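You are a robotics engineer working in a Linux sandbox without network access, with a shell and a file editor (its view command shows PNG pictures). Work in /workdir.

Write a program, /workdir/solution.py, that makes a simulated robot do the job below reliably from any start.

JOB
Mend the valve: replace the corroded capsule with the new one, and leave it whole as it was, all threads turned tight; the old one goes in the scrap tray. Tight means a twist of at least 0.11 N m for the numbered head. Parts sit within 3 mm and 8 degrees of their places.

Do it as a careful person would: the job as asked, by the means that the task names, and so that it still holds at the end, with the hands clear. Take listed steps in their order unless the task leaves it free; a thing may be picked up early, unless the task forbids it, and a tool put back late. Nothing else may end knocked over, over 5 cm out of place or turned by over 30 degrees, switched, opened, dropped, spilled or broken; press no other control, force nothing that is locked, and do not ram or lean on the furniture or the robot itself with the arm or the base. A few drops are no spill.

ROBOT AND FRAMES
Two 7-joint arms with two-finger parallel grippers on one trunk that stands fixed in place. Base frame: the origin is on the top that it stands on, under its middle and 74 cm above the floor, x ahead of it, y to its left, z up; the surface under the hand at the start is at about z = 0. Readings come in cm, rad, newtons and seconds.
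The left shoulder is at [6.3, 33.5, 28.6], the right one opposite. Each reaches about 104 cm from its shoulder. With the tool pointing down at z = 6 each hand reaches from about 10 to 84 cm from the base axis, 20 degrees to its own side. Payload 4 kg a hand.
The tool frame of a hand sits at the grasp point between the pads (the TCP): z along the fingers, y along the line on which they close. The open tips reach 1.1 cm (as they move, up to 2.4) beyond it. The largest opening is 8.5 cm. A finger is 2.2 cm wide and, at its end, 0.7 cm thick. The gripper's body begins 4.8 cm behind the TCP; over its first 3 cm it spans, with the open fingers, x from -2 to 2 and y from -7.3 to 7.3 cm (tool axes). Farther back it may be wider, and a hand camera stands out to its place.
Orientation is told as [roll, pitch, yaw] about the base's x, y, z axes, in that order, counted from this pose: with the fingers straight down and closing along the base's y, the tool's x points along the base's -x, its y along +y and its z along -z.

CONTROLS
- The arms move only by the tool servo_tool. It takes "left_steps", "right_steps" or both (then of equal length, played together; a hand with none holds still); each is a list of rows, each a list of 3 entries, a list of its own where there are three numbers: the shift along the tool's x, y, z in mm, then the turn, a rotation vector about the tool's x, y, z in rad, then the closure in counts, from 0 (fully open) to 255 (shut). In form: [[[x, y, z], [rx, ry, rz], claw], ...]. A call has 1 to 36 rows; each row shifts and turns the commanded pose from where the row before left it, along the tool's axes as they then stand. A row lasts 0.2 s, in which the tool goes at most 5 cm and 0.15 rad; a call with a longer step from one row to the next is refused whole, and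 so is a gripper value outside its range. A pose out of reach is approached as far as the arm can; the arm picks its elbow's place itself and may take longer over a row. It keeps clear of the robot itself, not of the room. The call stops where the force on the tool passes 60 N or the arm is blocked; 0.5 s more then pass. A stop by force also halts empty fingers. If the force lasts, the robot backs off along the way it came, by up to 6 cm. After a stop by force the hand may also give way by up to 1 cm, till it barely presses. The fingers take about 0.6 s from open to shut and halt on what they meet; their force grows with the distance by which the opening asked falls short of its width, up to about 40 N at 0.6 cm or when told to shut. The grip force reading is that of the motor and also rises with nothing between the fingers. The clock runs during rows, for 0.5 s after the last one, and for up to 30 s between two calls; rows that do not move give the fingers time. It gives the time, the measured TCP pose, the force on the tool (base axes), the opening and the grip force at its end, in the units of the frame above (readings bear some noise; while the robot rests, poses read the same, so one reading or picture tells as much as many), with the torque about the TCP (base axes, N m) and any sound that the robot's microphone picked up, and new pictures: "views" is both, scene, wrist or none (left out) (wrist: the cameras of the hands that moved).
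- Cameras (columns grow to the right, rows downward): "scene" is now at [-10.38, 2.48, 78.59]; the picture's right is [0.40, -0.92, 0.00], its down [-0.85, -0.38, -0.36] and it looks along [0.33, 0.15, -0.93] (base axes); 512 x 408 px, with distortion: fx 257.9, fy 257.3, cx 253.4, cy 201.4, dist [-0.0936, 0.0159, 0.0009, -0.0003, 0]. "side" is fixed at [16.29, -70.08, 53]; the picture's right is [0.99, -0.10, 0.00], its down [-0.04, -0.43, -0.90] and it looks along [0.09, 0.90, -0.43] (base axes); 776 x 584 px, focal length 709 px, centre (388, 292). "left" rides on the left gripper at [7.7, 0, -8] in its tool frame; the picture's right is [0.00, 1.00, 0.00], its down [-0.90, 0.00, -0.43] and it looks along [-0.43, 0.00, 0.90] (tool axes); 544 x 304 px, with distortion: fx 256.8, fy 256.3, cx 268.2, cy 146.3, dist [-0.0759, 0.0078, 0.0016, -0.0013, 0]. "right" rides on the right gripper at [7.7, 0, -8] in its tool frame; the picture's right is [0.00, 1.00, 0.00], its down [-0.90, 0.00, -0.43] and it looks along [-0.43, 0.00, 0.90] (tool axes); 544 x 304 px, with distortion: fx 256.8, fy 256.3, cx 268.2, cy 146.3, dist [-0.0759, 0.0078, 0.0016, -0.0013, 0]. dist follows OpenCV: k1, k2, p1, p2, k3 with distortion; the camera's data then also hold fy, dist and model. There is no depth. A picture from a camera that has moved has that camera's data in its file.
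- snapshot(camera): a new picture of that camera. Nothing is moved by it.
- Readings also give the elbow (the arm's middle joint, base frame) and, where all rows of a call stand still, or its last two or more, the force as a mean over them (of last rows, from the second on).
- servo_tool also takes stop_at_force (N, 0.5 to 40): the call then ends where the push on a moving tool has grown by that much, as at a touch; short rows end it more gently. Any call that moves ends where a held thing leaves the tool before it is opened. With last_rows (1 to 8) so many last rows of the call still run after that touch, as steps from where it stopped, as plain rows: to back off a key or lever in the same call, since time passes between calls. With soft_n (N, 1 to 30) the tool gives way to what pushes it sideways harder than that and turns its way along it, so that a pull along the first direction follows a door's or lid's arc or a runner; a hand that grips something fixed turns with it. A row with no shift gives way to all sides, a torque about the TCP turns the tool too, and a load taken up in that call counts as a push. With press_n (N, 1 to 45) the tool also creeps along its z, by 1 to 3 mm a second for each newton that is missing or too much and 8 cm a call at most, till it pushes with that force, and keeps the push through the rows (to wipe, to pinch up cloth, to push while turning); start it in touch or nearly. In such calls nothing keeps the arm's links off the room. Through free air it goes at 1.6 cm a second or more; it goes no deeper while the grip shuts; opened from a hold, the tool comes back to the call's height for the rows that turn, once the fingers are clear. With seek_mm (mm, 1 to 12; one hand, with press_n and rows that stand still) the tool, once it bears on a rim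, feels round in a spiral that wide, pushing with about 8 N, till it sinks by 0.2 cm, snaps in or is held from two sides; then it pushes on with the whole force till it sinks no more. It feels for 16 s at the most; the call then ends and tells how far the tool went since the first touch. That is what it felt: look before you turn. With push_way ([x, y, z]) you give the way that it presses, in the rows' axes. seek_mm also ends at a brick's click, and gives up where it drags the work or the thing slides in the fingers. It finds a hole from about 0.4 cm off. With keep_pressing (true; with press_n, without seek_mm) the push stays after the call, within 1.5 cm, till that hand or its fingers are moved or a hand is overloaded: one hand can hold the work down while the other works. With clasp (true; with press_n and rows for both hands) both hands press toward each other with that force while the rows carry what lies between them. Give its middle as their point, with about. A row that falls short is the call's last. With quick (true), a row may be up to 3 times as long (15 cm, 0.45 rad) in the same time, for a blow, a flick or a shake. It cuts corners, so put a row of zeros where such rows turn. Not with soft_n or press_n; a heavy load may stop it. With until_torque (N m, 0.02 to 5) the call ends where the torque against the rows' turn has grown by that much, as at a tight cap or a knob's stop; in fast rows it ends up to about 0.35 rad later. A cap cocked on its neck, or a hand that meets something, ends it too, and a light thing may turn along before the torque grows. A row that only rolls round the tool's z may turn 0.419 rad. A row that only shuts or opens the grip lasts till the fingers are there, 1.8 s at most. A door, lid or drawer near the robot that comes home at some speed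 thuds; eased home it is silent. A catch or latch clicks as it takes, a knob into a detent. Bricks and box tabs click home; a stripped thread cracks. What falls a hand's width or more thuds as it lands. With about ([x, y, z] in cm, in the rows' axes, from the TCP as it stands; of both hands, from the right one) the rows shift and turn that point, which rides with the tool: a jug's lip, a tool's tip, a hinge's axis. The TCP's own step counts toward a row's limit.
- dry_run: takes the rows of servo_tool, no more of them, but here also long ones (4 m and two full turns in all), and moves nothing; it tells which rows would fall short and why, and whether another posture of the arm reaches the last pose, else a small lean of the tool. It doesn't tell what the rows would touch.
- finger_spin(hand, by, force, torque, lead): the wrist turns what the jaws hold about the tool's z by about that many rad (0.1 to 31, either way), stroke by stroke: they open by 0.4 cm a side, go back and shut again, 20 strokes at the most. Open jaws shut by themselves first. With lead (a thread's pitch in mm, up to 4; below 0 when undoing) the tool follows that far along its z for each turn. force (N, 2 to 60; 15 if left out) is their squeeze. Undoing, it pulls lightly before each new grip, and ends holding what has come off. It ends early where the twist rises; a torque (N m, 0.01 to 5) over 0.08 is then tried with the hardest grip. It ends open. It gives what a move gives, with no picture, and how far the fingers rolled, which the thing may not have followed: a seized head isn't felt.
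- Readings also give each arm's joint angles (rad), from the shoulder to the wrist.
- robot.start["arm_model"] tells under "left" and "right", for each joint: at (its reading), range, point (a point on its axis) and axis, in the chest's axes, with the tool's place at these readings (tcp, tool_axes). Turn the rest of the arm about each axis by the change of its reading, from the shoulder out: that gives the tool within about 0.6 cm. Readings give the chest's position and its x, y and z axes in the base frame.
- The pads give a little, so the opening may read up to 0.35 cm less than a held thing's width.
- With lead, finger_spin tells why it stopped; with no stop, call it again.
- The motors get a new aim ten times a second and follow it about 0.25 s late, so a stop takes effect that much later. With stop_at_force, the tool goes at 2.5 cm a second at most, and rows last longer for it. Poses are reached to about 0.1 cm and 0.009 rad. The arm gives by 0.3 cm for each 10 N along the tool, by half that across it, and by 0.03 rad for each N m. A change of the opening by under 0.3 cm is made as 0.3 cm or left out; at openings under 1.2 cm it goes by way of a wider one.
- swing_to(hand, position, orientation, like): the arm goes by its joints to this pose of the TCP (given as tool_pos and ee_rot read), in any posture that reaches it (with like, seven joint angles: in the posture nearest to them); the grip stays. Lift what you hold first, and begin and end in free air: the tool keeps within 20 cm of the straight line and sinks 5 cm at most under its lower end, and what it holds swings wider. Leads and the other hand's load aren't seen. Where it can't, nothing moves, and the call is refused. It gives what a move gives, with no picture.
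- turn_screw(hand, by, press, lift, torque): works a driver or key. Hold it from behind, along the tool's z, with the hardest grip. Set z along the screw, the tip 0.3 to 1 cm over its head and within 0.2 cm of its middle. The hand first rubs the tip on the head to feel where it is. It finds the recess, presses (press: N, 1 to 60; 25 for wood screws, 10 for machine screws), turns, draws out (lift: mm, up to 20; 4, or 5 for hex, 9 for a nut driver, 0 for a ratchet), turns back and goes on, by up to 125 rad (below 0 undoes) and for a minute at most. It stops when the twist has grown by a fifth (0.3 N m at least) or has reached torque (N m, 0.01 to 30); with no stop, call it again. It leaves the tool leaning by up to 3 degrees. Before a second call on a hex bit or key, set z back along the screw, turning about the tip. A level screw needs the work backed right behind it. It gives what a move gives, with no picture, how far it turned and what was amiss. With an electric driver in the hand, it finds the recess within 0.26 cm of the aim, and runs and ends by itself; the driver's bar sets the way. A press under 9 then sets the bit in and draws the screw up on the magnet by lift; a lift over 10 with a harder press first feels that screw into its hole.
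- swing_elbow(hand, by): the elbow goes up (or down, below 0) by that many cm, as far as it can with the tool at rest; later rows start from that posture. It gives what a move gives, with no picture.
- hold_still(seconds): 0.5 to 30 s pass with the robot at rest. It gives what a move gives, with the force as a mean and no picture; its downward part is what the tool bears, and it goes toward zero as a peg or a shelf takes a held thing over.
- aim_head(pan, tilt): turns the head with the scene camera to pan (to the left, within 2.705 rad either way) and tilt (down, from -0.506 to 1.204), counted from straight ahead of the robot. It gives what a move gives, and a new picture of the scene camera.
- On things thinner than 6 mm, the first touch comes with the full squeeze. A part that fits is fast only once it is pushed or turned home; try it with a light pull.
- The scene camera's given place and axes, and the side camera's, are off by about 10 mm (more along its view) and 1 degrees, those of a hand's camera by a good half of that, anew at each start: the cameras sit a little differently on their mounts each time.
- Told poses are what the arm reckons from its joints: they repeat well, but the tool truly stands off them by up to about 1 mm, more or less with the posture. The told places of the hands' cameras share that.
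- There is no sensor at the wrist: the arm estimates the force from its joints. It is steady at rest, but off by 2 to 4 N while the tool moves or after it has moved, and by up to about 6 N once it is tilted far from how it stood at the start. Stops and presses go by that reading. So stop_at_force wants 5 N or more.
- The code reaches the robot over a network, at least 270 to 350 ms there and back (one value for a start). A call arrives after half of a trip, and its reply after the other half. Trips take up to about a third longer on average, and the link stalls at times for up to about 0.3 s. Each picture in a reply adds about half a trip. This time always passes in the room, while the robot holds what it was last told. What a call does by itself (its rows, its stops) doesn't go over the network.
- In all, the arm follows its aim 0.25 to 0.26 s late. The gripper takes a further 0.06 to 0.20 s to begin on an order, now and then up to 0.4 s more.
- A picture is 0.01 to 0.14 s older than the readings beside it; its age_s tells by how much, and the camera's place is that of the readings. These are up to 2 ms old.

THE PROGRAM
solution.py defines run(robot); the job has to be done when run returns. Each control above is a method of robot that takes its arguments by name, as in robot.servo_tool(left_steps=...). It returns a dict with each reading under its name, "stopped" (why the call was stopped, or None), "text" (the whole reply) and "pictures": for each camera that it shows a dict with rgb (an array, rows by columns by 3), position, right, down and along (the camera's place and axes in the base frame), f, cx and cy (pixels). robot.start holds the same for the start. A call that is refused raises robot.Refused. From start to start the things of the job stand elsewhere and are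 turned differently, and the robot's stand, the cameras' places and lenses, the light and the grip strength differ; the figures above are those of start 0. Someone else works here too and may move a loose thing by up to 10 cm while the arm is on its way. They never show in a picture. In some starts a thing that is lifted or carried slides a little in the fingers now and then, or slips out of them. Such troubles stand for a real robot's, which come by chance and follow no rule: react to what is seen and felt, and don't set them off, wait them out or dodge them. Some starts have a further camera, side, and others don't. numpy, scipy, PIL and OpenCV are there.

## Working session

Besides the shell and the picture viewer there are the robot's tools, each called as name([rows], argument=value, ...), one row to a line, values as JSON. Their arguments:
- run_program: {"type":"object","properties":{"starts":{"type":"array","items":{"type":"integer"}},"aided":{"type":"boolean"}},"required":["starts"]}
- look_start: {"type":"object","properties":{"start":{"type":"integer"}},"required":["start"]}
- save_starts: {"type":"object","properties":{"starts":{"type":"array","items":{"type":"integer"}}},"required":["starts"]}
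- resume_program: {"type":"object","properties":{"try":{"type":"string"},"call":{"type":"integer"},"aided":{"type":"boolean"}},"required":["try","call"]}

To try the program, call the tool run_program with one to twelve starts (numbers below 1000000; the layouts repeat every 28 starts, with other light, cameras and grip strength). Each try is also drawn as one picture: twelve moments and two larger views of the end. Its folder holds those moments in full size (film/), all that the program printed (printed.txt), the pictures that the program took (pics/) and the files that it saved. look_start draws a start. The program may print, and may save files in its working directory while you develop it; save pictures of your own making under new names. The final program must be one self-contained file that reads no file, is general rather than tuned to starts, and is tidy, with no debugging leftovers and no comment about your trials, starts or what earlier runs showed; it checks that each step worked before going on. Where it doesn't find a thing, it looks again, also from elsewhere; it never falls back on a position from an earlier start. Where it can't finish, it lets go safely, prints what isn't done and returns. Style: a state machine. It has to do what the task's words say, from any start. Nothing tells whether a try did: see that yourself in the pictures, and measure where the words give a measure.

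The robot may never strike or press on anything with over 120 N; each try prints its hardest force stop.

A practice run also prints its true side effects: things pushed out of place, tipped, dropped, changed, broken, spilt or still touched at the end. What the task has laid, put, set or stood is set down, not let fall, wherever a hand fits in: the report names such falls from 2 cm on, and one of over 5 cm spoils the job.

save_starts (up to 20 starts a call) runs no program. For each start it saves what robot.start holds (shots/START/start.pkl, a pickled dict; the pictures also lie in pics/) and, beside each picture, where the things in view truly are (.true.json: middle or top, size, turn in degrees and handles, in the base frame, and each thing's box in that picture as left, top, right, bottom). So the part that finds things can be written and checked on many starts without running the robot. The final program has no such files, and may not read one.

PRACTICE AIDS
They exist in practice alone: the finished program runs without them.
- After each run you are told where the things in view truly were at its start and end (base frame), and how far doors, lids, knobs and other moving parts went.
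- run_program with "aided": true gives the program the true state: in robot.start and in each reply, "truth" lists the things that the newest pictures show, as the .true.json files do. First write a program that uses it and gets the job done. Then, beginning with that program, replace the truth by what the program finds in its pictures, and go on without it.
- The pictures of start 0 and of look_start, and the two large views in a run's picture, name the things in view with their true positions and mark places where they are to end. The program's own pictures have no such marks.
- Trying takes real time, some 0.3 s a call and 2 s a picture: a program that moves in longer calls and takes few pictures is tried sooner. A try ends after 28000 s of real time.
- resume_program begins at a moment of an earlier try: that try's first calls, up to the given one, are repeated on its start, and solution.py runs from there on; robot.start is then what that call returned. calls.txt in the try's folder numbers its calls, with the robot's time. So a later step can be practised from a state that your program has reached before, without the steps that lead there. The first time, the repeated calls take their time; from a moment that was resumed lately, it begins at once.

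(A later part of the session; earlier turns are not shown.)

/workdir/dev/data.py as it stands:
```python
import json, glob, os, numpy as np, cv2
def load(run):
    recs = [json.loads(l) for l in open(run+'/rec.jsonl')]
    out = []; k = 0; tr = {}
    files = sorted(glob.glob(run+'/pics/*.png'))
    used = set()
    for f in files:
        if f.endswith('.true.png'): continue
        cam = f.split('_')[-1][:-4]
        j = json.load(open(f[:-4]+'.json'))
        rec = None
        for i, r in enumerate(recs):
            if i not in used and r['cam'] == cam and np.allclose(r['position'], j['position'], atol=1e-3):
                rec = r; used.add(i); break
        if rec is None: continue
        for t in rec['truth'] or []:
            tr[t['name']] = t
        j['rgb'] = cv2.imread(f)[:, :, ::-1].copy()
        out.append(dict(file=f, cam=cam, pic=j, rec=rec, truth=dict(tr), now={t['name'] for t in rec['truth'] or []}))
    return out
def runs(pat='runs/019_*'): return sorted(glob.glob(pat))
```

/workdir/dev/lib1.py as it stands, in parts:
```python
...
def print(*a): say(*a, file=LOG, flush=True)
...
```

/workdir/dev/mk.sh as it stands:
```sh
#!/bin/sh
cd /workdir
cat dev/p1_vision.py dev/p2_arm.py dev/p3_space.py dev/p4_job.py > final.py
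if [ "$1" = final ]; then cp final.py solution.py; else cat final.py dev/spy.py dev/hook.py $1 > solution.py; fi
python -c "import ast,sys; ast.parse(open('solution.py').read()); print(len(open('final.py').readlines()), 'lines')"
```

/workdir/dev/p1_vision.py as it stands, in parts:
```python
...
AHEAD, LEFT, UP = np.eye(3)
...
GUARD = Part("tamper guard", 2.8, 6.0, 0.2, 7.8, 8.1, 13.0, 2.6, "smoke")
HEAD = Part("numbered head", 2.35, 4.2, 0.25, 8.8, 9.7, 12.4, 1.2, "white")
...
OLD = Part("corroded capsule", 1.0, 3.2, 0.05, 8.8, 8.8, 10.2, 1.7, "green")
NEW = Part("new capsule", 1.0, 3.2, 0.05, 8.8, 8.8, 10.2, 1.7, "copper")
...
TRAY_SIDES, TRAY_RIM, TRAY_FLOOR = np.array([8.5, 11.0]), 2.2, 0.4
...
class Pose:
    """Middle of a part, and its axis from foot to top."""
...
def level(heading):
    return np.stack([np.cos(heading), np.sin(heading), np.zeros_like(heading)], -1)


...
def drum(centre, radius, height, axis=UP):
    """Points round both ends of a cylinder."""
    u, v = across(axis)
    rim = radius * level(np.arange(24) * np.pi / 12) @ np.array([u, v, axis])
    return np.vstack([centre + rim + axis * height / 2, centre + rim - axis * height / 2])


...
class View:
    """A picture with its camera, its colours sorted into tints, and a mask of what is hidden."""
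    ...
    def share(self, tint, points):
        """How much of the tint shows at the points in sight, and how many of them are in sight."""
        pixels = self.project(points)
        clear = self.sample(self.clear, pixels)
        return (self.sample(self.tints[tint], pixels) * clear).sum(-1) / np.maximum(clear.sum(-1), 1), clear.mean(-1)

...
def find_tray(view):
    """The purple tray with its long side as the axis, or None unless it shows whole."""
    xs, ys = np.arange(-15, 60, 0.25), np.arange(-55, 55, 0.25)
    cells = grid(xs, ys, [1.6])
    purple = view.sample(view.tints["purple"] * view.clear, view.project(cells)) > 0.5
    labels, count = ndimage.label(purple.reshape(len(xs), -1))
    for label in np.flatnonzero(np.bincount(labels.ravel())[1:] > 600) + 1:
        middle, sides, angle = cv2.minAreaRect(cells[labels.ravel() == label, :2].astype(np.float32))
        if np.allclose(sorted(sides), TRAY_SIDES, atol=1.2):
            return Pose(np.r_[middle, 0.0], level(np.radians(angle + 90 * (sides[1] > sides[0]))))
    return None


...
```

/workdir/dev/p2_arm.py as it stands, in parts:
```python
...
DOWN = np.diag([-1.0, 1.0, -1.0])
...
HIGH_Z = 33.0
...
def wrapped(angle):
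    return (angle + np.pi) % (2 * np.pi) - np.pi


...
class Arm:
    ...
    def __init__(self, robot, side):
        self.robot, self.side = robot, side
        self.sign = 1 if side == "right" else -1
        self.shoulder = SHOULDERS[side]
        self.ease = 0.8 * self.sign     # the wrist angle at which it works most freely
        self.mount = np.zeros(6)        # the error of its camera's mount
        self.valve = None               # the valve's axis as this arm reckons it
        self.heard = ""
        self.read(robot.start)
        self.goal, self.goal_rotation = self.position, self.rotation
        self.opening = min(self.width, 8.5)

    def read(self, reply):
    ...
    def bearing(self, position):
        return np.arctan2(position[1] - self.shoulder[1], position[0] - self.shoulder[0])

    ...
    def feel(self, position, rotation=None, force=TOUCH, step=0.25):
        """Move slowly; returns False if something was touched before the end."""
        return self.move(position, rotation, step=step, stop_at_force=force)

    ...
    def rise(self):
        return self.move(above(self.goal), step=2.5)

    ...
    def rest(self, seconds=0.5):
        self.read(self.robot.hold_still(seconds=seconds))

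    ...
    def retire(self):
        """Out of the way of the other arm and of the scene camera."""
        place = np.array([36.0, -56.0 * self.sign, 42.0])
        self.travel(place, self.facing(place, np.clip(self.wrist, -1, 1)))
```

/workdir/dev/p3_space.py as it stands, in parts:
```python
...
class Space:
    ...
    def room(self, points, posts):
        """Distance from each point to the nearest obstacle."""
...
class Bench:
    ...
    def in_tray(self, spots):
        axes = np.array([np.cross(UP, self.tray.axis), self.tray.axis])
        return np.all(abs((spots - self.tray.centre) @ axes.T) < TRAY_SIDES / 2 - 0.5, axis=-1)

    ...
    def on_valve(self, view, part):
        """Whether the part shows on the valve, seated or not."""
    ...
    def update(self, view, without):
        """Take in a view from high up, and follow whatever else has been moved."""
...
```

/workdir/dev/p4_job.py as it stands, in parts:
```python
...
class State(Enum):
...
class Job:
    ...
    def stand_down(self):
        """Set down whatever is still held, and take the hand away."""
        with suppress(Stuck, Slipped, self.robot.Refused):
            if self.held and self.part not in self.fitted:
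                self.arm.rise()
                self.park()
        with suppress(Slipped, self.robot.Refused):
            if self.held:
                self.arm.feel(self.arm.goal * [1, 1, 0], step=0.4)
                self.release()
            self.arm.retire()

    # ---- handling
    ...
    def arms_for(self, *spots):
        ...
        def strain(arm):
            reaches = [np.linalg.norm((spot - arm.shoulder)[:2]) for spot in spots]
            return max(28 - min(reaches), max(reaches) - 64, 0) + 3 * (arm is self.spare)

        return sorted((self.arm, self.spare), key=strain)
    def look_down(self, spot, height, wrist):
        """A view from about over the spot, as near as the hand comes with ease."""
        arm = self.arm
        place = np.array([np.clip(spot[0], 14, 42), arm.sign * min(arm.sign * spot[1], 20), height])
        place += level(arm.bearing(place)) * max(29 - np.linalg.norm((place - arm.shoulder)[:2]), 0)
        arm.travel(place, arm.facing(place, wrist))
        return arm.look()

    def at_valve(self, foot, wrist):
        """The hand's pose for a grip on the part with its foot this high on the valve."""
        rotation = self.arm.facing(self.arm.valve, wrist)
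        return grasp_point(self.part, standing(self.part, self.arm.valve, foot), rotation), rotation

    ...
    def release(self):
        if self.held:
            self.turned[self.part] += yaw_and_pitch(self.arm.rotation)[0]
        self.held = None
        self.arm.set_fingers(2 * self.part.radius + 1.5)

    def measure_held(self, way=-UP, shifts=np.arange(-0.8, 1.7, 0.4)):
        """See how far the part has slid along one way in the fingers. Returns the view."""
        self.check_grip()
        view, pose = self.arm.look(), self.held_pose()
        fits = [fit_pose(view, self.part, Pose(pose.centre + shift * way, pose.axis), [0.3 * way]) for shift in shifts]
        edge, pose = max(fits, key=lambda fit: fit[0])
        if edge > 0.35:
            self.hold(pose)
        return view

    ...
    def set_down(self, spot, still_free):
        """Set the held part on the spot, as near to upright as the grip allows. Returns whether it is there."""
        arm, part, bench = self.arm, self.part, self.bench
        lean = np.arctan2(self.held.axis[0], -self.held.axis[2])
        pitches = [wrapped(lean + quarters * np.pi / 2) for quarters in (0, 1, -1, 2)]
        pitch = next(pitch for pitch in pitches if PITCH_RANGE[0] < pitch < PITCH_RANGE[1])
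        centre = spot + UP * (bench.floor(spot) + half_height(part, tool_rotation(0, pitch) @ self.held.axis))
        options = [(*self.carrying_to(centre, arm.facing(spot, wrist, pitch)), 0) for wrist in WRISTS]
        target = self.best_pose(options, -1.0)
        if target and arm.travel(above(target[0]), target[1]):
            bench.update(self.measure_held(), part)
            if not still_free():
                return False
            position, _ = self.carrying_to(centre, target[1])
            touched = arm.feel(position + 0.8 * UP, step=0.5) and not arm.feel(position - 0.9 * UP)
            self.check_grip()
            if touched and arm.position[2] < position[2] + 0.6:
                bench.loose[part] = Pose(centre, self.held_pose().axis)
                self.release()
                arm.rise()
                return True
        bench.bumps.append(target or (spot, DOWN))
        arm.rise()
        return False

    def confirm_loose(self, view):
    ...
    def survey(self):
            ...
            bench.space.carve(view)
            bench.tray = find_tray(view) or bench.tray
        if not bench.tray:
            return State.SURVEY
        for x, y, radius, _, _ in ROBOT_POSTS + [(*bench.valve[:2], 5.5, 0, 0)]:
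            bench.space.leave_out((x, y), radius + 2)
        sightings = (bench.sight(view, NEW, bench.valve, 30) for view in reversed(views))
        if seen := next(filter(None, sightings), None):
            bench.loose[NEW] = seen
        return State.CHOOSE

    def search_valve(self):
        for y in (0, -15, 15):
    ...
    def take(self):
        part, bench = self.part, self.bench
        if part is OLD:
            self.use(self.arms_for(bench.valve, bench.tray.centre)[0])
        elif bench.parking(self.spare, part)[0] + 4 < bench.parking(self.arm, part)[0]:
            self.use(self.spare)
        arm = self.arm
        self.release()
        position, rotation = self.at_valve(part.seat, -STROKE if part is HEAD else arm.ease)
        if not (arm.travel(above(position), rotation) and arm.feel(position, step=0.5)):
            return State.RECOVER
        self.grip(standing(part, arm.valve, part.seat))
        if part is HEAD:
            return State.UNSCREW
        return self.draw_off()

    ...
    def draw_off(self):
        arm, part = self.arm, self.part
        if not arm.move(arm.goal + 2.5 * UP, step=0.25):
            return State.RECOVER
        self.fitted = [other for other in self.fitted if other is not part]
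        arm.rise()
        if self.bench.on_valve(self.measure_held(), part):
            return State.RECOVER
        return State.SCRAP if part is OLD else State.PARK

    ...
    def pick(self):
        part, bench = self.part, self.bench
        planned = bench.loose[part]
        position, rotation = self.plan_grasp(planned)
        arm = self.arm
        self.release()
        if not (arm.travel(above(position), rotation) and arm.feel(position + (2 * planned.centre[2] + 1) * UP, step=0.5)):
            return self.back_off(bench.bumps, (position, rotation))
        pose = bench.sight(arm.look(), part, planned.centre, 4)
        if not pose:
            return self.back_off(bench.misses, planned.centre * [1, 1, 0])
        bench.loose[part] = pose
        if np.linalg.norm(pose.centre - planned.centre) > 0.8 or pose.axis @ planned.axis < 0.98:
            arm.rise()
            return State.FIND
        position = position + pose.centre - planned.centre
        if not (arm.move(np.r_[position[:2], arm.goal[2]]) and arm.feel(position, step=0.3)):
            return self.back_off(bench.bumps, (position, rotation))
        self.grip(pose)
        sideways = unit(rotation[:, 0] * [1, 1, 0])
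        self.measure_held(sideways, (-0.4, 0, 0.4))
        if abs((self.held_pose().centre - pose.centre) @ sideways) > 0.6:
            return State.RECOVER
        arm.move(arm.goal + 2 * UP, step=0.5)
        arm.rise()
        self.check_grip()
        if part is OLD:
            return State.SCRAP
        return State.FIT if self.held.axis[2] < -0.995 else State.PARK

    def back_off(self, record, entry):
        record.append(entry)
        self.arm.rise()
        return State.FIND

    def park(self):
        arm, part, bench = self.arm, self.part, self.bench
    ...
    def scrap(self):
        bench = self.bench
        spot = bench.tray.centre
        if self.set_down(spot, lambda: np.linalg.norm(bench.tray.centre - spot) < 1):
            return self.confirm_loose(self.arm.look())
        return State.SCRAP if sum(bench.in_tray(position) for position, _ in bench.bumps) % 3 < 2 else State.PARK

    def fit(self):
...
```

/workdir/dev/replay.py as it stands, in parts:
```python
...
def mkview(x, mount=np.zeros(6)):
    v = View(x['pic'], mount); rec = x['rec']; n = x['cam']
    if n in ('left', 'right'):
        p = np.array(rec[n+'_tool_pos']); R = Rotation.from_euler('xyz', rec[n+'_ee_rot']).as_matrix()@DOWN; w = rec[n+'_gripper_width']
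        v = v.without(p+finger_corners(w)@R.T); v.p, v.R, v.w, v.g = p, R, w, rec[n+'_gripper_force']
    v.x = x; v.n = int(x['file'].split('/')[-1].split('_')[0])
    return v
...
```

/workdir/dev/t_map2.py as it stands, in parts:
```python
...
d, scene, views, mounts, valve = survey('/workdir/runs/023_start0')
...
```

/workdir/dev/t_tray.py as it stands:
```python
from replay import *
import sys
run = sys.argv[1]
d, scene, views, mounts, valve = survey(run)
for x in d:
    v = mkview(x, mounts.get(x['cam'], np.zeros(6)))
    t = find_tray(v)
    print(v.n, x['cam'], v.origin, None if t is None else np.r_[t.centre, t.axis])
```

View /workdir/v/a.png

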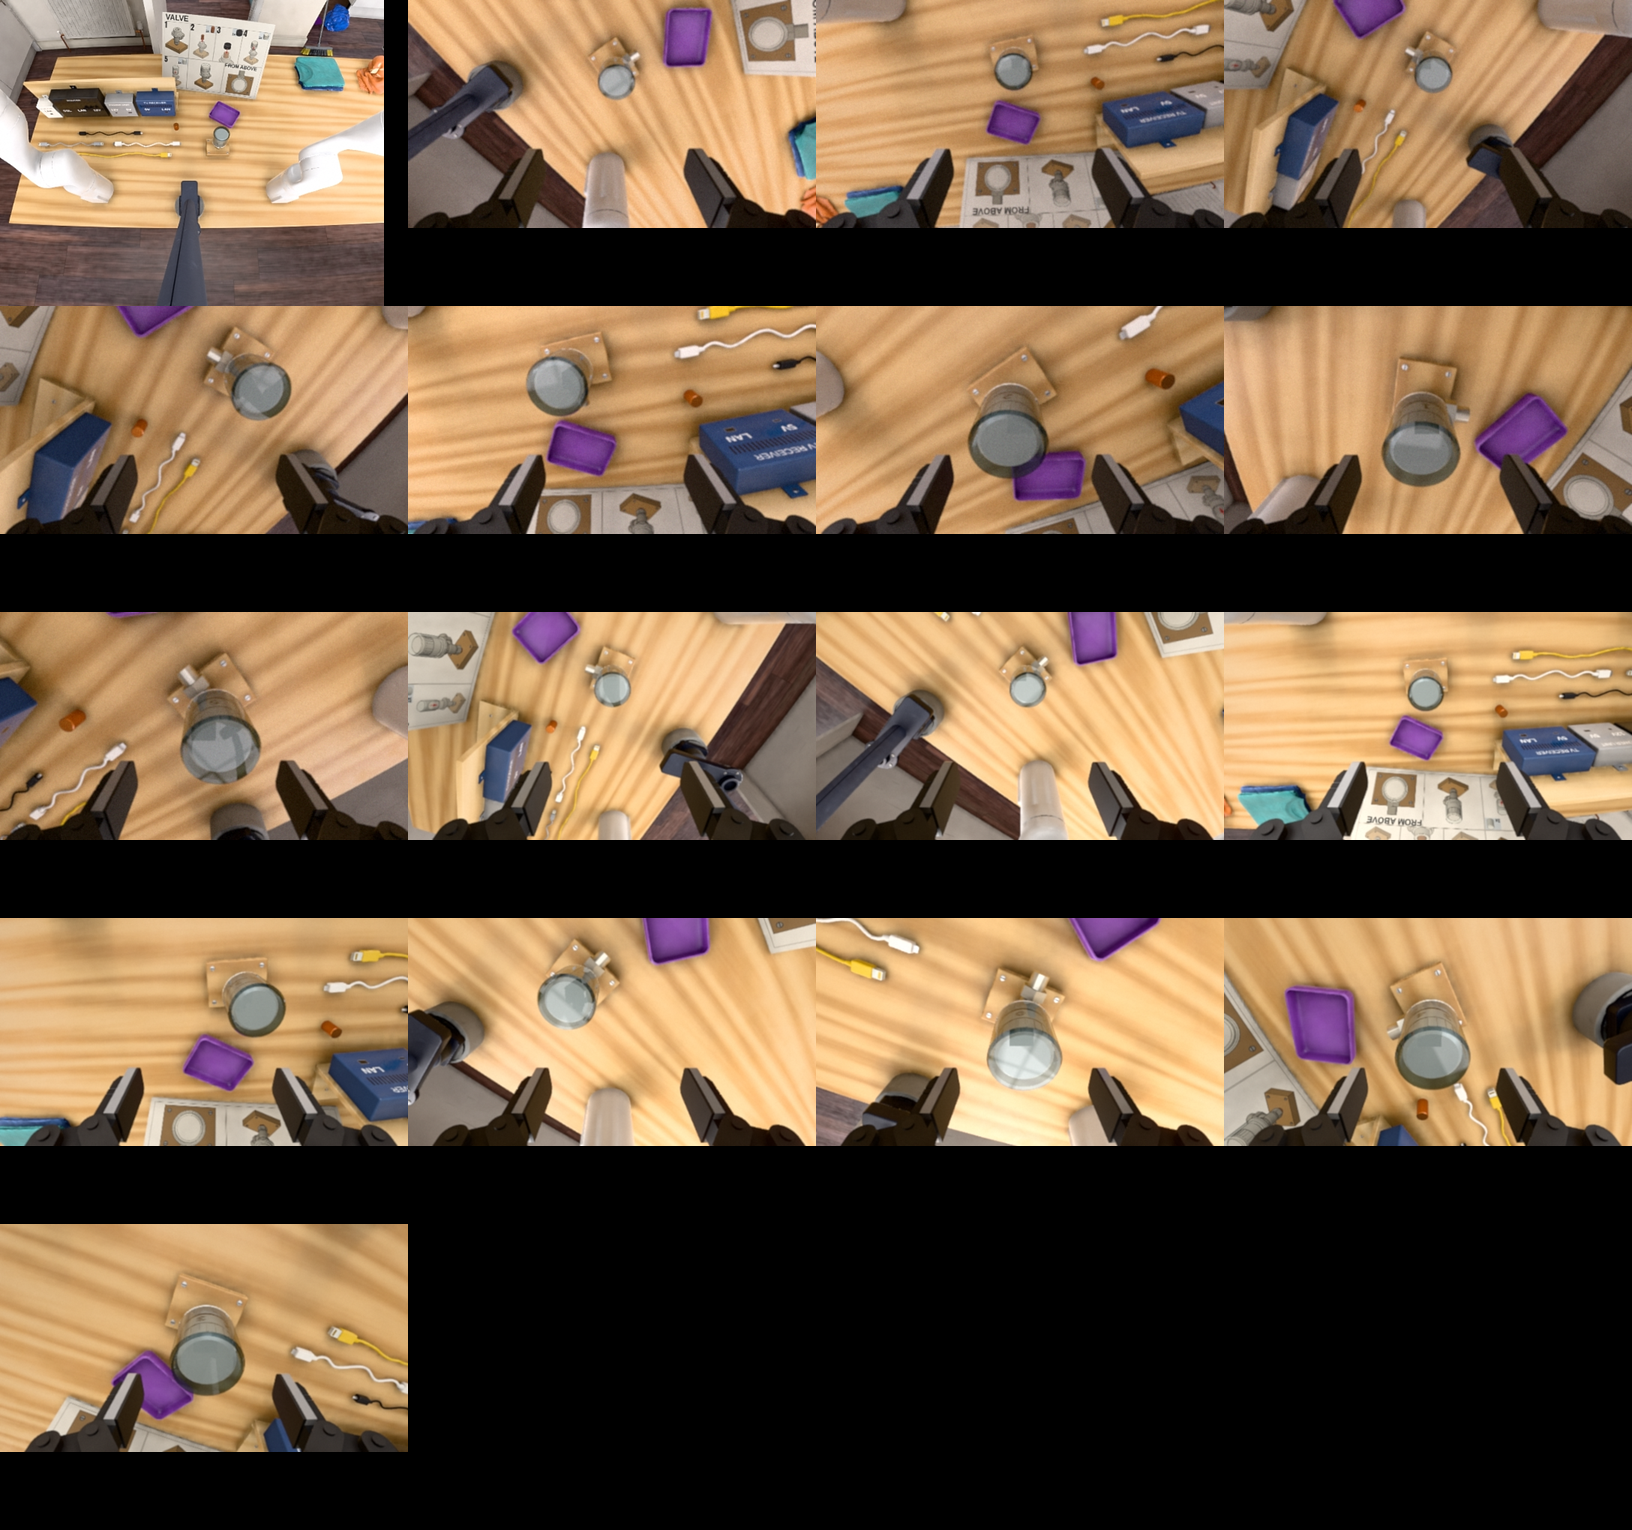

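```bash
cd /workdir && python - <<'E'
import re
def sub(f, a, b, n=1):
    s = open(f).read(); assert s.count(a) >= 1, (f, a); assert n != 1 or s.count(a) == 1, (f, a, s.count(a)); open(f, 'w').write(s.replace(a, b))
p1, p2, p3, p4 = ('dev/'+n for n in ('p1_vision.py', 'p2_arm.py', 'p3_space.py', 'p4_job.py'))
sub(p1, '''    labels, count = ndimage.label(purple.reshape(len(xs), -1))
    for label in np.flatnonzero(np.bincount(labels.ravel())[1:] > 600) + 1:
        middle, sides, angle = cv2.minAreaRect(cells[labels.ravel() == label, :2].astype(np.float32))
        if np.allclose(sorted(sides), TRAY_SIDES, atol=1.2):
            return Pose(np.r_[middle, 0.0], level(np.radians(angle + 90 * (sides[1] > sides[0]))))
''', '''    labels = ndimage.label(purple.reshape(len(xs), -1))[0].ravel()
    for label in np.flatnonzero(np.bincount(labels)[1:] > 1000) + 1:
        middle, sides, angle = cv2.minAreaRect(cells[labels == label, :2].astype(np.float32))
        middle = np.r_[middle, 0.0]
        if np.allclose(sorted(sides), TRAY_SIDES, atol=1.2) and view.share("wood", drum(middle, 8.0, 0))[0] > 0.3:
            return Pose(middle, level(np.radians(angle + 90 * (sides[1] > sides[0]))))
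''')
sub(p2, '''        self.heard = ""
        self.read''', '''        self.setbacks = Counter()       # how often it has failed to get to each part or to set it down
        self.heard = ""
        self.read''')
sub(p4, '''            if self.held:
                self.arm.feel(self.arm.goal * [1, 1, 0], step=0.4)
                self.release()
            self.arm.retire()
''', '''            if self.held:
                self.let_go()
            self.arm.retire()
''')
sub(p4, '''            return max(28 - min(reaches), max(reaches) - 64, 0) + 3 * (arm is self.spare)
''', '''            overreach = max(28 - min(reaches), max(reaches) - 64, 0)
            return overreach + 3 * (arm is self.spare) + 3 * arm.setbacks[self.part]
''')
sub(p4, '''    def at_valve(self, foot, wrist):''', '''    def look_round(self, spot):
        """Where the room over a spot seems tight, see from all sides how much there really is."""
        column = spot * [1, 1, 0] + np.outer([5, 11], UP)
        for wrist in np.array([0, 1.9, -1.9]) * self.arm.sign:
            if np.any(self.bench.space.room(column, []) < [4, 8]):
                self.bench.update(self.look_down(spot, HIGH_Z, wrist), self.part)

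    def at_valve(self, foot, wrist):''')
sub(p4, '''    def measure_held(self''', '''    def let_go(self):
        """Open the fingers, but only once what is still between them bears on something."""
        if self.arm.width > self.arm.opening + 0.25:
            with suppress(Slipped):
                self.arm.feel(self.arm.goal * [1, 1, 0], step=0.3)
        self.release()

    def measure_held(self''')
sub(p4, '''        bench.bumps.append(target or (spot, DOWN))
        arm.rise()
        return False
''', '''        self.back_off(bench.bumps, target or (spot, DOWN))
        return False

    def back_off(self, record, entry):
        record.append(entry)
        self.arm.setbacks[self.part] += 1
        self.arm.rise()
        return State.FIND
''')
sub(p4, '''    def back_off(self, record, entry):
        record.append(entry)
        self.arm.rise()
        return State.FIND

''', '')
sub(p4, '''            bench.loose[NEW] = seen
        return State.CHOOSE
''', '''            bench.loose[NEW] = seen
        self.look_round(bench.tray.centre)
        return State.CHOOSE
''')
sub(p4, '''        if self.bench.on_valve(self.measure_held(), part):
            return State.RECOVER
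''', '''        self.measure_held()
''')
sub(p4, '''        planned = bench.loose[part]
''', '''        planned = bench.loose[part]
        self.look_round(planned.centre)
''')
sub(p4, '''        return State.SCRAP if sum(bench.in_tray(position) for position, _ in bench.bumps) % 3 < 2 else State.PARK
''', '''        self.look_round(bench.tray.centre)
        return State.SCRAP if self.arm.setbacks[OLD] < 3 else State.PARK
''')
sub(p4, '''        if part is HEAD:
            wrist = np.clip(wrapped(-self.turned[HEAD] - arm.bearing(arm.valve) - np.pi), -0.8, 2.0)
''', '''        if part in (HEAD, GUARD):
            as_it_was = wrapped(-self.turned[part] - arm.bearing(arm.valve) - np.pi)
            wrist = np.clip(as_it_was, -0.8 if part is HEAD else -2.0, 2.0)
''')
sub(p4, '''        arm, part = self.arm, self.part
        self.release()
        arm.rise()
        arm.rest(2)
''', '''        arm, part = self.arm, self.part
        arm.rest(1)
        self.let_go()
        arm.rise()
        arm.rest(1)
''')
E
sh dev/mk.sh && cd dev && python t_tray.py /workdir/runs/025_start20 | grep -v None | wc -l;  python t_tray.py /workdir/runs/025_start20 | grep "^27[0-9]"; cat > t_tray2.py <<'E'
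from replay import *
for run in sorted(glob.glob('/workdir/runs/019_*')):
    d = load(run); errs = []
    for x in d:
        if x['cam'] == 'side': continue
        t = find_tray(mkview(x))
        tt = [v for k, v in x['truth'].items() if 'scrap' in k]
        if t and tt: errs.append(np.linalg.norm(t.centre[:2]-np.array(tt[0].get('centre', tt[0].get('top')))[:2]))
    print(run[-8:], len(d), len(errs), np.max(errs) if errs else None)
E
python t_tray2.py
```

```text
1201 lines
31
276 right [19.53 10.98 30.71] [18.43 -5.16  0.   -0.87  0.5   0.  ]
278 right [ 8.88 19.97 30.72] NoneTraceback (most recent call last):
  File "/workdir/dev/t_tray2.py", line 6, in <module>
    t = find_tray(mkview(x))
                  ~~~~~~^^^
  File "/workdir/dev/replay.py", line 9, in mkview
    p = np.array(rec[n+'_tool_pos']); R = Rotation.from_euler('xyz', rec[n+'_ee_rot']).as_matrix()@DOWN; w = rec[n+'_gripper_width']
                 ~~~^^^^^^^^^^^^^^^
KeyError: 'left_tool_pos'
```

```bash
cd /workdir/dev && cat > t_tray2.py <<'E'
from replay import *
for run in sorted(glob.glob('/workdir/runs/019_*')):
    d = load(run); errs = []; sc = False
    for x in d:
        if x['cam'] == 'side' or x['file'].split('/')[-1].startswith('000'): continue
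        t = find_tray(View(x['pic']))
        tt = [v for k, v in x['truth'].items() if 'scrap' in k]
        if t and tt: errs.append(np.linalg.norm(t.centre[:2]-np.array(tt[0].get('centre', tt[0].get('top')))[:2]))
    print(run[-8:], len(d), len(errs), np.round(np.max(errs), 1) if errs else None)
for s in range(28):
    j = json.load(open(glob.glob(f'/workdir/shots/{s}/pics/*scene.json')[0])); j['rgb'] = cv2.imread(glob.glob(f'/workdir/shots/{s}/pics/*scene.png')[0])[:, :, ::-1]
    t = find_tray(View(j)); print(s, None if t is None else t.centre[:2], end='; ')
E
python t_tray2.py
```

```text
start101 81 22 1.6
_start20 55 33 1.3
_start21 51 28 1.7
_start22 83 21 1.5
_start23 81 23 1.9
_start24 83 23 1.6
_start25 28 9 1.5
_start26 81 31 2.5
_start27 81 22 1.4
_start28 81 42 0.9
_start30 83 58 1.4
_start37 81 11 2.4
0 [18.89 -3.94]; 1 [ 24.45 -18.9 ]; 2 [ 12.69 -13.19]; 3 [23.88 -4.65]; 4 [17.74  0.27]; 5 [21.96 -8.38]; 6 [34.06 -9.25]; 7 [31.55 -0.04]; 8 [ 18.05 -15.13]; 9 [14.18 -5.68]; 10 [ 19.29 -17.05]; 11 [27.4  -9.81]; 12 [28.93 -6.79]; 13 [ 35.27 -10.16]; 14 [ 25.51 -13.78]; 15 [28.22 -3.8 ]; 16 [23.79 -8.64]; 17 [ 21.59 -11.48]; 18 [30.88 -2.63]; 19 [ 14.84 -14.34]; 20 [19.28 -4.55]; 21 [ 36.62 -13.65]; 22 [ 22.95 -11.3 ]; 23 [ 22.13 -14.27]; 24 [ 20.5  -11.38]; 25 [ 31.75 -22.96]; 26 [25.87 -0.51]; 27 [ 22.5  -24.83]; 
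```

run_program(starts=[0,21,4,5,7,18], aided=true)

```text
start 0: the program ran to its end; ended at 677 s after 273 calls; force stops 0; side effects: none; picture: runs/026_start0/film.png
truly, at the start (base frame, cm): capsule middle [31.3, 9.0, 1.6], turned -56.0 degrees; numbered head middle [23.0, 9.0, 10.9], turned -90.0 degrees; tamper guard middle [23.0, 9.0, 10.8], turned -90.0 degrees; scrap top [18.2, -3.4, 0.4], turned -100.0 degrees; leaflet middle [56.0, -2.5, 13.3], turned -77.0 degrees; black lead plug middle [29.6, 41.4, 0.7], turned 180.0 degrees; white lead middle [24.6, 37.0, 0.3]; white lead plug middle [24.8, 48.5, 0.7], turned 0.0 degrees; white lead plug middle [24.8, 25.6, 0.7], turned -180.0 degrees; scrap tray middle [18.2, -3.4, 1.1], turned -100.0 degrees; grey lead plug middle [24.8, 57.3, 0.7], turned 180.0 degrees; yellow lead plug middle [20.0, 29.7, 0.7], turned 180.0 degrees
truly, at the end (base frame, cm): capsule middle [23.0, 9.1, 10.4], turned 79.0 degrees; numbered head middle [23.0, 9.0, 10.9], turned -85.0 degrees; tamper guard middle [23.0, 9.0, 10.8], turned -90.0 degrees; corroded capsule middle [18.1, -3.5, 2.0], turned -109.0 degrees; scrap top [18.2, -3.4, 0.4], turned -100.0 degrees; grey lead plug middle [24.8, 57.3, 0.7], turned 180.0 degrees; white lead plug middle [24.8, 48.5, 0.7], turned 0.0 degrees; black lead plug middle [29.6, 41.4, 0.7], turned 180.0 degrees
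The valve is mended, and the corroded capsule is in the scrap tray.
surv take park take unsc park take park take scra find:new pick fit find:pre pick fit find:num pick fit scre find:tam pick fit snap insp

start 21: the program ran to its end; ended at 816 s after 289 calls; force stops 0; side effects: none; picture: runs/026_start21/film.png
truly, at the start (base frame, cm): capsule middle [31.9, 5.4, 1.6], turned -48.0 degrees; numbered head middle [23.0, -11.0, 10.9], turned -90.0 degrees; tamper guard middle [23.0, -11.0, 10.8], turned -90.0 degrees; scrap top [37.9, -14.6, 0.4], turned 148.0 degrees; leaflet middle [59.1, -9.8, 13.3], turned -99.0 degrees; scrap tray middle [37.9, -14.6, 1.1], turned 148.0 degrees; white lead plug middle [24.8, 5.6, 0.7], turned -180.0 degrees
truly, at the end (base frame, cm): capsule middle [31.9, 5.4, 1.6], turned -48.0 degrees; pressure cup middle [23.0, -11.0, 11.6], turned -90.0 degrees; numbered head middle [29.8, -18.9, 2.3], turned -130.0 degrees; tamper guard middle [22.9, -26.1, 3.0], turned -95.0 degrees; corroded capsule middle [23.0, -11.0, 10.4], turned -90.0 degrees; scrap top [38.2, -14.6, 0.4], turned 148.0 degrees
Stopped: step FIND keeps failing. Not done: put the corroded capsule in the scrap tray; fit the new capsule; fit the pressure cup; fit the numbered head; fit the tamper guard.
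surv take park take unsc park reco:num find:num find:num pick find:num pick find:num pick find:num pick find:num pick find:num pick find:num pick find:num pick find:num pick find:num pick find:num pick find:num pick find:num pick find:num pick

start 4: the program ran to its end; ended at 710 s after 290 calls; force stops 0; side effects: none; picture: runs/026_start4/film.png
truly, at the start (base frame, cm): capsule middle [3.4, 15.9, 1.6], turned 107.0 degrees; numbered head middle [23.0, 9.0, 10.9], turned -90.0 degrees; tamper guard middle [23.0, 9.0, 10.8], turned -90.0 degrees; scrap top [18.1, -1.6, 0.4], turned -115.0 degrees; leaflet middle [51.5, 1.4, 13.3], turned -91.0 degrees; black lead plug middle [29.6, 41.4, 0.7], turned 180.0 degrees; scrap tray middle [18.1, -1.6, 1.1], turned -115.0 degrees; white lead middle [24.6, 37.0, 0.3]; white lead plug middle [24.8, 48.5, 0.7], turned 0.0 degrees; white lead plug middle [24.8, 25.6, 0.7], turned -180.0 degrees; yellow lead plug middle [20.0, 29.7, 0.7], turned 180.0 degrees
truly, at the end (base frame, cm): capsule middle [23.0, 9.0, 10.4], turned 163.0 degrees; numbered head middle [23.0, 9.0, 10.9], turned -90.0 degrees; tamper guard middle [23.0, 9.0, 10.8], turned -90.0 degrees; corroded capsule middle [18.0, -1.6, 2.0], turned -100.0 degrees; scrap top [18.1, -1.6, 0.4], turned -115.0 degrees; grey lead plug middle [24.8, 57.3, 0.7], turned 180.0 degrees; white lead plug middle [24.8, 48.5, 0.7], turned 0.0 degrees; black lead plug middle [29.6, 41.4, 0.7], turned 180.0 degrees
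The valve is mended, and the corroded capsule is in the scrap tray.
surv take park take unsc park take park take scra find:new pick fit find:pre pick fit find:num pick fit scre find:tam pick fit snap insp

start 5: the program ran to its end; ended at 657 s after 271 calls; force stops 0; side effects: none; picture: runs/026_start5/film.png
truly, at the start (base frame, cm): capsule middle [8.3, 12.2, 1.6], turned 175.0 degrees; numbered head middle [23.0, 4.0, 10.9], turned -90.0 degrees; tamper guard middle [23.0, 4.0, 10.8], turned -90.0 degrees; scrap top [21.0, -6.9, 0.4], turned 99.0 degrees; leaflet middle [58.2, -1.4, 13.3], turned -83.0 degrees; scrap tray middle [21.0, -6.9, 1.1], turned 99.0 degrees; white lead plug middle [24.8, 20.6, 0.7], turned -180.0 degrees; yellow lead plug middle [20.0, 24.7, 0.7], turned 180.0 degrees; white lead middle [24.6, 32.0, 0.3]; black lead plug middle [29.6, 36.4, 0.7], turned 180.0 degrees
truly, at the end (base frame, cm): capsule middle [23.0, 4.0, 10.4], turned 145.0 degrees; numbered head middle [23.0, 4.0, 10.9], turned -89.0 degrees; tamper guard middle [23.0, 4.0, 10.8], turned -86.0 degrees; corroded capsule middle [20.9, -6.9, 2.0], turned -76.0 degrees; scrap top [21.0, -6.9, 0.4], turned 99.0 degrees; grey lead plug middle [24.8, 52.3, 0.7], turned 180.0 degrees; white lead plug middle [24.8, 43.5, 0.7], turned 0.0 degrees
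The valve is mended, and the corroded capsule is in the scrap tray.
surv take park take unsc park take park take scra find:new pick fit find:pre pick fit find:num pick fit scre find:tam pick fit snap insp

start 7: the program ran to its end; ended at 688 s after 281 calls; force stops 0; side effects: none; picture: runs/026_start7/film.png
truly, at the start (base frame, cm): capsule middle [6.8, 7.7, 1.6], turned 59.0 degrees; numbered head middle [23.0, 9.0, 10.9], turned -90.0 degrees; tamper guard middle [23.0, 9.0, 10.8], turned -90.0 degrees; scrap top [30.5, -2.0, 0.4], turned -124.0 degrees; leaflet middle [52.9, -2.2, 13.3], turned -84.0 degrees; black lead plug middle [29.6, 41.4, 0.7], turned -180.0 degrees; white lead plug middle [24.8, 48.5, 0.7], turned 0.0 degrees; white lead middle [24.6, 37.0, 0.3]; scrap tray middle [30.5, -2.0, 1.1], turned -124.0 degrees; grey lead plug middle [24.8, 57.3, 0.7], turned -180.0 degrees; white lead plug middle [24.8, 25.6, 0.7], turned -180.0 degrees; yellow lead plug middle [20.0, 29.7, 0.7], turned -180.0 degrees
truly, at the end (base frame, cm): capsule middle [23.0, 9.1, 10.4], turned 106.0 degrees; numbered head middle [23.0, 9.0, 10.9], turned -92.0 degrees; tamper guard middle [23.0, 9.0, 10.8], turned -89.0 degrees; corroded capsule middle [30.6, -2.0, 2.0], turned -130.0 degrees; scrap top [30.5, -2.0, 0.4], turned -124.0 degrees; grey lead plug middle [24.8, 57.3, 0.7], turned -180.0 degrees; white lead plug middle [24.8, 48.5, 0.7], turned 0.0 degrees; black lead plug middle [29.6, 41.4, 0.7], turned -180.0 degrees
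The valve is mended, and the corroded capsule is in the scrap tray.
surv take park take unsc park take park take scra find:new pick fit find:pre pick fit find:num pick fit scre find:tam pick fit snap insp

start 18: the program ran to its end; ended at 1107 s after 489 calls; force stops 0; side effects: none; picture: runs/026_start18/film.png
truly, at the start (base frame, cm): capsule middle [8.2, 9.6, 1.6], turned -132.0 degrees; numbered head middle [23.0, 9.0, 10.9], turned -90.0 degrees; tamper guard middle [23.0, 9.0, 10.8], turned -90.0 degrees; scrap top [29.1, -3.5, 0.4], turned -105.0 degrees; leaflet middle [62.5, 3.9, 13.3], turned -90.0 degrees; white lead plug middle [24.8, 25.6, 0.7], turned -180.0 degrees; black lead plug middle [29.6, 41.4, 0.7], turned 180.0 degrees; white lead middle [24.6, 37.0, 0.3]; yellow lead plug middle [20.0, 29.7, 0.7], turned 180.0 degrees; scrap tray middle [29.1, -3.5, 1.1], turned -105.0 degrees; white lead plug middle [24.8, 48.5, 0.7], turned 0.0 degrees
truly, at the end (base frame, cm): capsule middle [23.0, 9.0, 10.4], turned -104.0 degrees; numbered head middle [23.0, 9.0, 10.9], turned -100.0 degrees; tamper guard middle [23.0, 9.0, 10.8], turned -86.0 degrees; corroded capsule middle [29.2, -3.5, 2.0], turned -92.0 degrees; scrap top [29.1, -3.5, 0.4], turned -105.0 degrees; grey lead plug middle [24.8, 57.3, 0.7], turned 180.0 degrees; white lead plug middle [24.8, 48.5, 0.7], turned 0.0 degrees; black lead plug middle [29.6, 41.4, 0.7], turned 180.0 degrees
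The valve is mended, and the corroded capsule is in the scrap tray.
surv take park take unsc park take park reco:pre find:pre find:pre pick find:pre find:pre pick fit park reco:pre find:pre find:pre pick fit park take scra find:new pick fit find:pre pick park find:pre pick park find:pre pick fit find:num pick fit scre find:tam pick fit snap insp
```

```bash
cd /workdir && for f in runs/0*/log.txt; do l=$(grep "T .*numbered head" $f | tail -1); case "$l" in *10.9*) echo $f $l $(grep -c "T .*numbered head" $f);; esac; done 2>/dev/null | awk '$NF>3' | cut -c1-150 | tail -40
```

```text
runs/017_start1/log.txt T numbered head [23.0, -6.0, 10.9] -62.0 0 28
runs/017_start3/log.txt T numbered head [23.0, 9.0, 10.9] -155.0 0 32
runs/017_start4/log.txt T numbered head [23.0, 9.0, 10.9] 45.0 0 29
runs/017_start5/log.txt T numbered head [23.0, 4.0, 10.9] 29.0 0 29
runs/017_start6/log.txt T numbered head [23.0, -1.0, 10.9] -154.0 0 32
runs/017_start7/log.txt T numbered head [23.0, 9.0, 10.9] -143.0 0 29
runs/018_start10/log.txt T numbered head [23.0, -1.0, 10.9] 124.0 0 28
runs/018_start11/log.txt T numbered head [23.0, 4.0, 10.9] 122.0 0 34
runs/018_start12/log.txt T numbered head [23.0, 9.0, 10.9] 24.0 0 29
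runs/018_start13/log.txt T numbered head [23.0, -1.0, 10.9] -153.0 0 28
runs/018_start14/log.txt T numbered head [23.0, -1.0, 10.9] -57.0 0 33
runs/018_start15/log.txt T numbered head [23.0, 9.0, 10.9] -144.0 0 25
runs/018_start16/log.txt T numbered head [23.0, 9.0, 10.9] -147.0 0 26
runs/018_start18/log.txt T numbered head [23.0, 9.0, 10.9] 40.0 0 30
runs/018_start19/log.txt T numbered head [23.0, -6.0, 10.9] -53.0 0 28
runs/018_start8/log.txt T numbered head [23.0, -1.0, 10.9] -63.0 0 32
runs/019_start101/log.txt T numbered head [23.0, -1.0, 10.9] 153.0 0 29
runs/019_start22/log.txt T numbered head [23.0, 4.0, 10.9] 138.0 0 29
runs/019_start23/log.txt T numbered head [23.0, -1.0, 10.9] 139.0 0 31
runs/019_start24/log.txt T numbered head [23.0, 4.0, 10.9] 144.0 0 31
runs/019_start26/log.txt T numbered head [23.0, 9.0, 10.9] 46.0 0 30
runs/019_start27/log.txt T numbered head [23.0, -11.0, 10.9] 140.0 0 27
runs/019_start28/log.txt T numbered head [23.0, 9.0, 10.9] 42.0 0 32
runs/019_start30/log.txt T numbered head [23.0, -11.0, 10.9] 118.0 0 29
runs/019_start37/log.txt T numbered head [18.4, 5.7, 10.9] 170.0 0 35
runs/025_start20/log.txt T 229 numbered head [23.0, 4.0, 10.9] -92.0 0 35
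runs/026_start0/log.txt T 231 numbered head [23.0, 9.0, 10.9] -85.0 0 36
runs/026_start18/log.txt T 442 numbered head [23.0, 9.0, 10.9] -100.0 0 40
runs/026_start4/log.txt T 243 numbered head [23.0, 9.0, 10.9] -90.0 0 35
runs/026_start5/log.txt T 229 numbered head [23.0, 4.0, 10.9] -89.0 0 35
runs/026_start7/log.txt T 237 numbered head [23.0, 9.0, 10.9] -92.0 0 35
```

```bash
cd /workdir && grep -n "" runs/026_start21/log.txt | sed -n '/== .* PARK numbered/,$p' | cut -c1-220 | head -60
```

```text
53:== 97 PARK numbered head left 275.7
54:   plan -1.0 [  7.99 -13.     3.36  -1.8   -0.     3.27] call 98
55:      T 99 numbered head [27.9, -18.2, 2.8] -142.0 87
56:   # 99 l 281.4 [13.16, -12.88, 21.97] [-0.002, -0.002, 1.014] F [1.2, -0.9, 1.1] Mz -0.01 w 4.0 stopped in row 21 (left hand): the held thing left the tool ['heard: thud']
57:== 99 RECOVER numbered head left 281.4
58:      T 100 numbered head [29.8, -18.9, 2.3] -130.0 92
59:      T 100 scrap tray [38.0, -14.5, 1.1] 148.0 0
60:   release [ 13.19 -12.87  18.6 ] twist -0.01 wrist -0.7
61:   on_valve numbered head False
62:   on_valve numbered head False
63:== 107 FIND numbered head left 293.8
64:      T 109 corroded capsule [23.0, -11.0, 10.4] -90.0 0
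65:   sight numbered head 13 None err None
66:   sight numbered head 13 None err None
67:   sight numbered head 13 None err None
68:   sight numbered head 30 [ 29.99 -18.8    2.35  -0.77   0.63   0.  ] err [0.19 0.1  0.05]
69:== 115 FIND numbered head left 317.1
70:   sight numbered head 13 [ 29.82 -18.77   2.35  -0.78   0.63   0.  ] err [0.02 0.13 0.05]
71:== 117 PICK numbered head left 320.6
72:   plan 0.0 None call 117
73:   plan 0.0 None call 118
74:   plan -1.5 [ 29.82 -18.77   3.63  -1.24   0.    -0.28] call 119
75:   sight numbered head 4 [ 29.74 -18.87   2.35   0.77  -0.64  -0.  ] err [-0.06  0.03  0.05]
76:== 124 FIND numbered head right 344.8
77:   sight numbered head 13 [ 29.71 -18.96   2.35   0.77  -0.64  -0.  ] err [-0.09 -0.06  0.05]
78:== 126 PICK numbered head right 349.8
79:   plan 0.0 None call 126
80:   plan 0.0 None call 127
81:   plan -1.5 [ 29.71 -18.96   3.63   0.46   0.    -0.33] call 129
82:   sight numbered head 4 [ 29.83 -18.86   2.35   0.77  -0.63  -0.  ] err [0.03 0.04 0.05]
83:      T 136 scrap tray [38.0, -14.6, 1.1] 148.0 0
84:   # 136 l 378.9 [29.93, -18.89, 3.95] [-0.007, 0.004, 2.447] F [0.8, 1.4, 2.2] Mz 0.26 w 6.21 stopped in row 19 (left hand): TOUCH 
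85:      T 137 scrap tray [38.0, -14.5, 1.1] 148.0 0
86:== 137 FIND numbered head left 381.3
87:   sight numbered head 13 [ 29.85 -18.73   2.35   0.78  -0.63  -0.  ] err [0.05 0.17 0.05]
88:== 139 PICK numbered head left 384.9
89:   plan 0.0 None call 139
90:   plan 0.0 None call 141
91:   plan -1.5 [ 30.62 -19.35   2.53   1.94   1.05  -0.64] call 142
92:   sight numbered head 4 [ 29.86 -18.9    2.35   0.76  -0.64  -0.  ] err [0.06 0.   0.05]
93:   # 148 r 414.2 [30.76, -19.56, 4.06] [0.002, 1.049, -0.679] F [-0.1, -3.1, 0.1] Mz -0.46 w 6.24 stopped in row 17 (right hand): TOUCH 
94:== 149 FIND numbered head right 416.6
95:   sight numbered head 13 [ 29.69 -18.95   2.35   0.77  -0.64  -0.  ] err [-0.11 -0.05  0.05]
96:== 151 PICK numbered head right 420.9
97:   plan 0.0 None call 151
98:   plan 0.0 None call 152
99:   plan -1.5 [ 29.69 -18.95   3.63   0.46   0.    -0.3 ] call 154
100:   sight numbered head 4 [ 29.83 -18.85   2.35   0.77  -0.64  -0.  ] err [0.03 0.05 0.05]
101:   # 161 l 450.2 [29.73, -18.94, 3.99] [0.002, -0.002, 2.442] F [0.2, -0.3, 1.5] Mz 0.1 w 6.21 stopped in row 20 (left hand): TOUCH 
102:== 162 FIND numbered head left 452.6
103:   sight numbered head 13 [ 29.83 -18.74   2.35   0.77  -0.63  -0.  ] err [0.03 0.16 0.05]
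104:== 164 PICK numbered head left 456.2
105:   plan 0.0 None call 164
106:   plan 0.0 None call 166
107:   plan -1.5 [ 30.6  -19.37   2.53   1.93   1.05  -0.6 ] call 167
108:   sight numbered head 4 [ 29.53 -18.61   2.35   0.77  -0.64  -0.  ] err [-0.27  0.29  0.05]
109:      T 173 scrap tray [38.1, -14.6, 1.1] 148.0 0
110:   # 173 r 485.2 [30.36, -19.28, 3.89] [0.0, 1.051, -0.684] F [-1.1, -0.7, -1.0] Mz -0.3 w 6.24 stopped in row 17 (right hand): TOUCH 
111:== 174 FIND numbered head right 487.6
112:   sight numbered head 13 [ 29.72 -18.95   2.35   0.77  -0.64  -0.  ] err [-0.08 -0.05  0.05]
```

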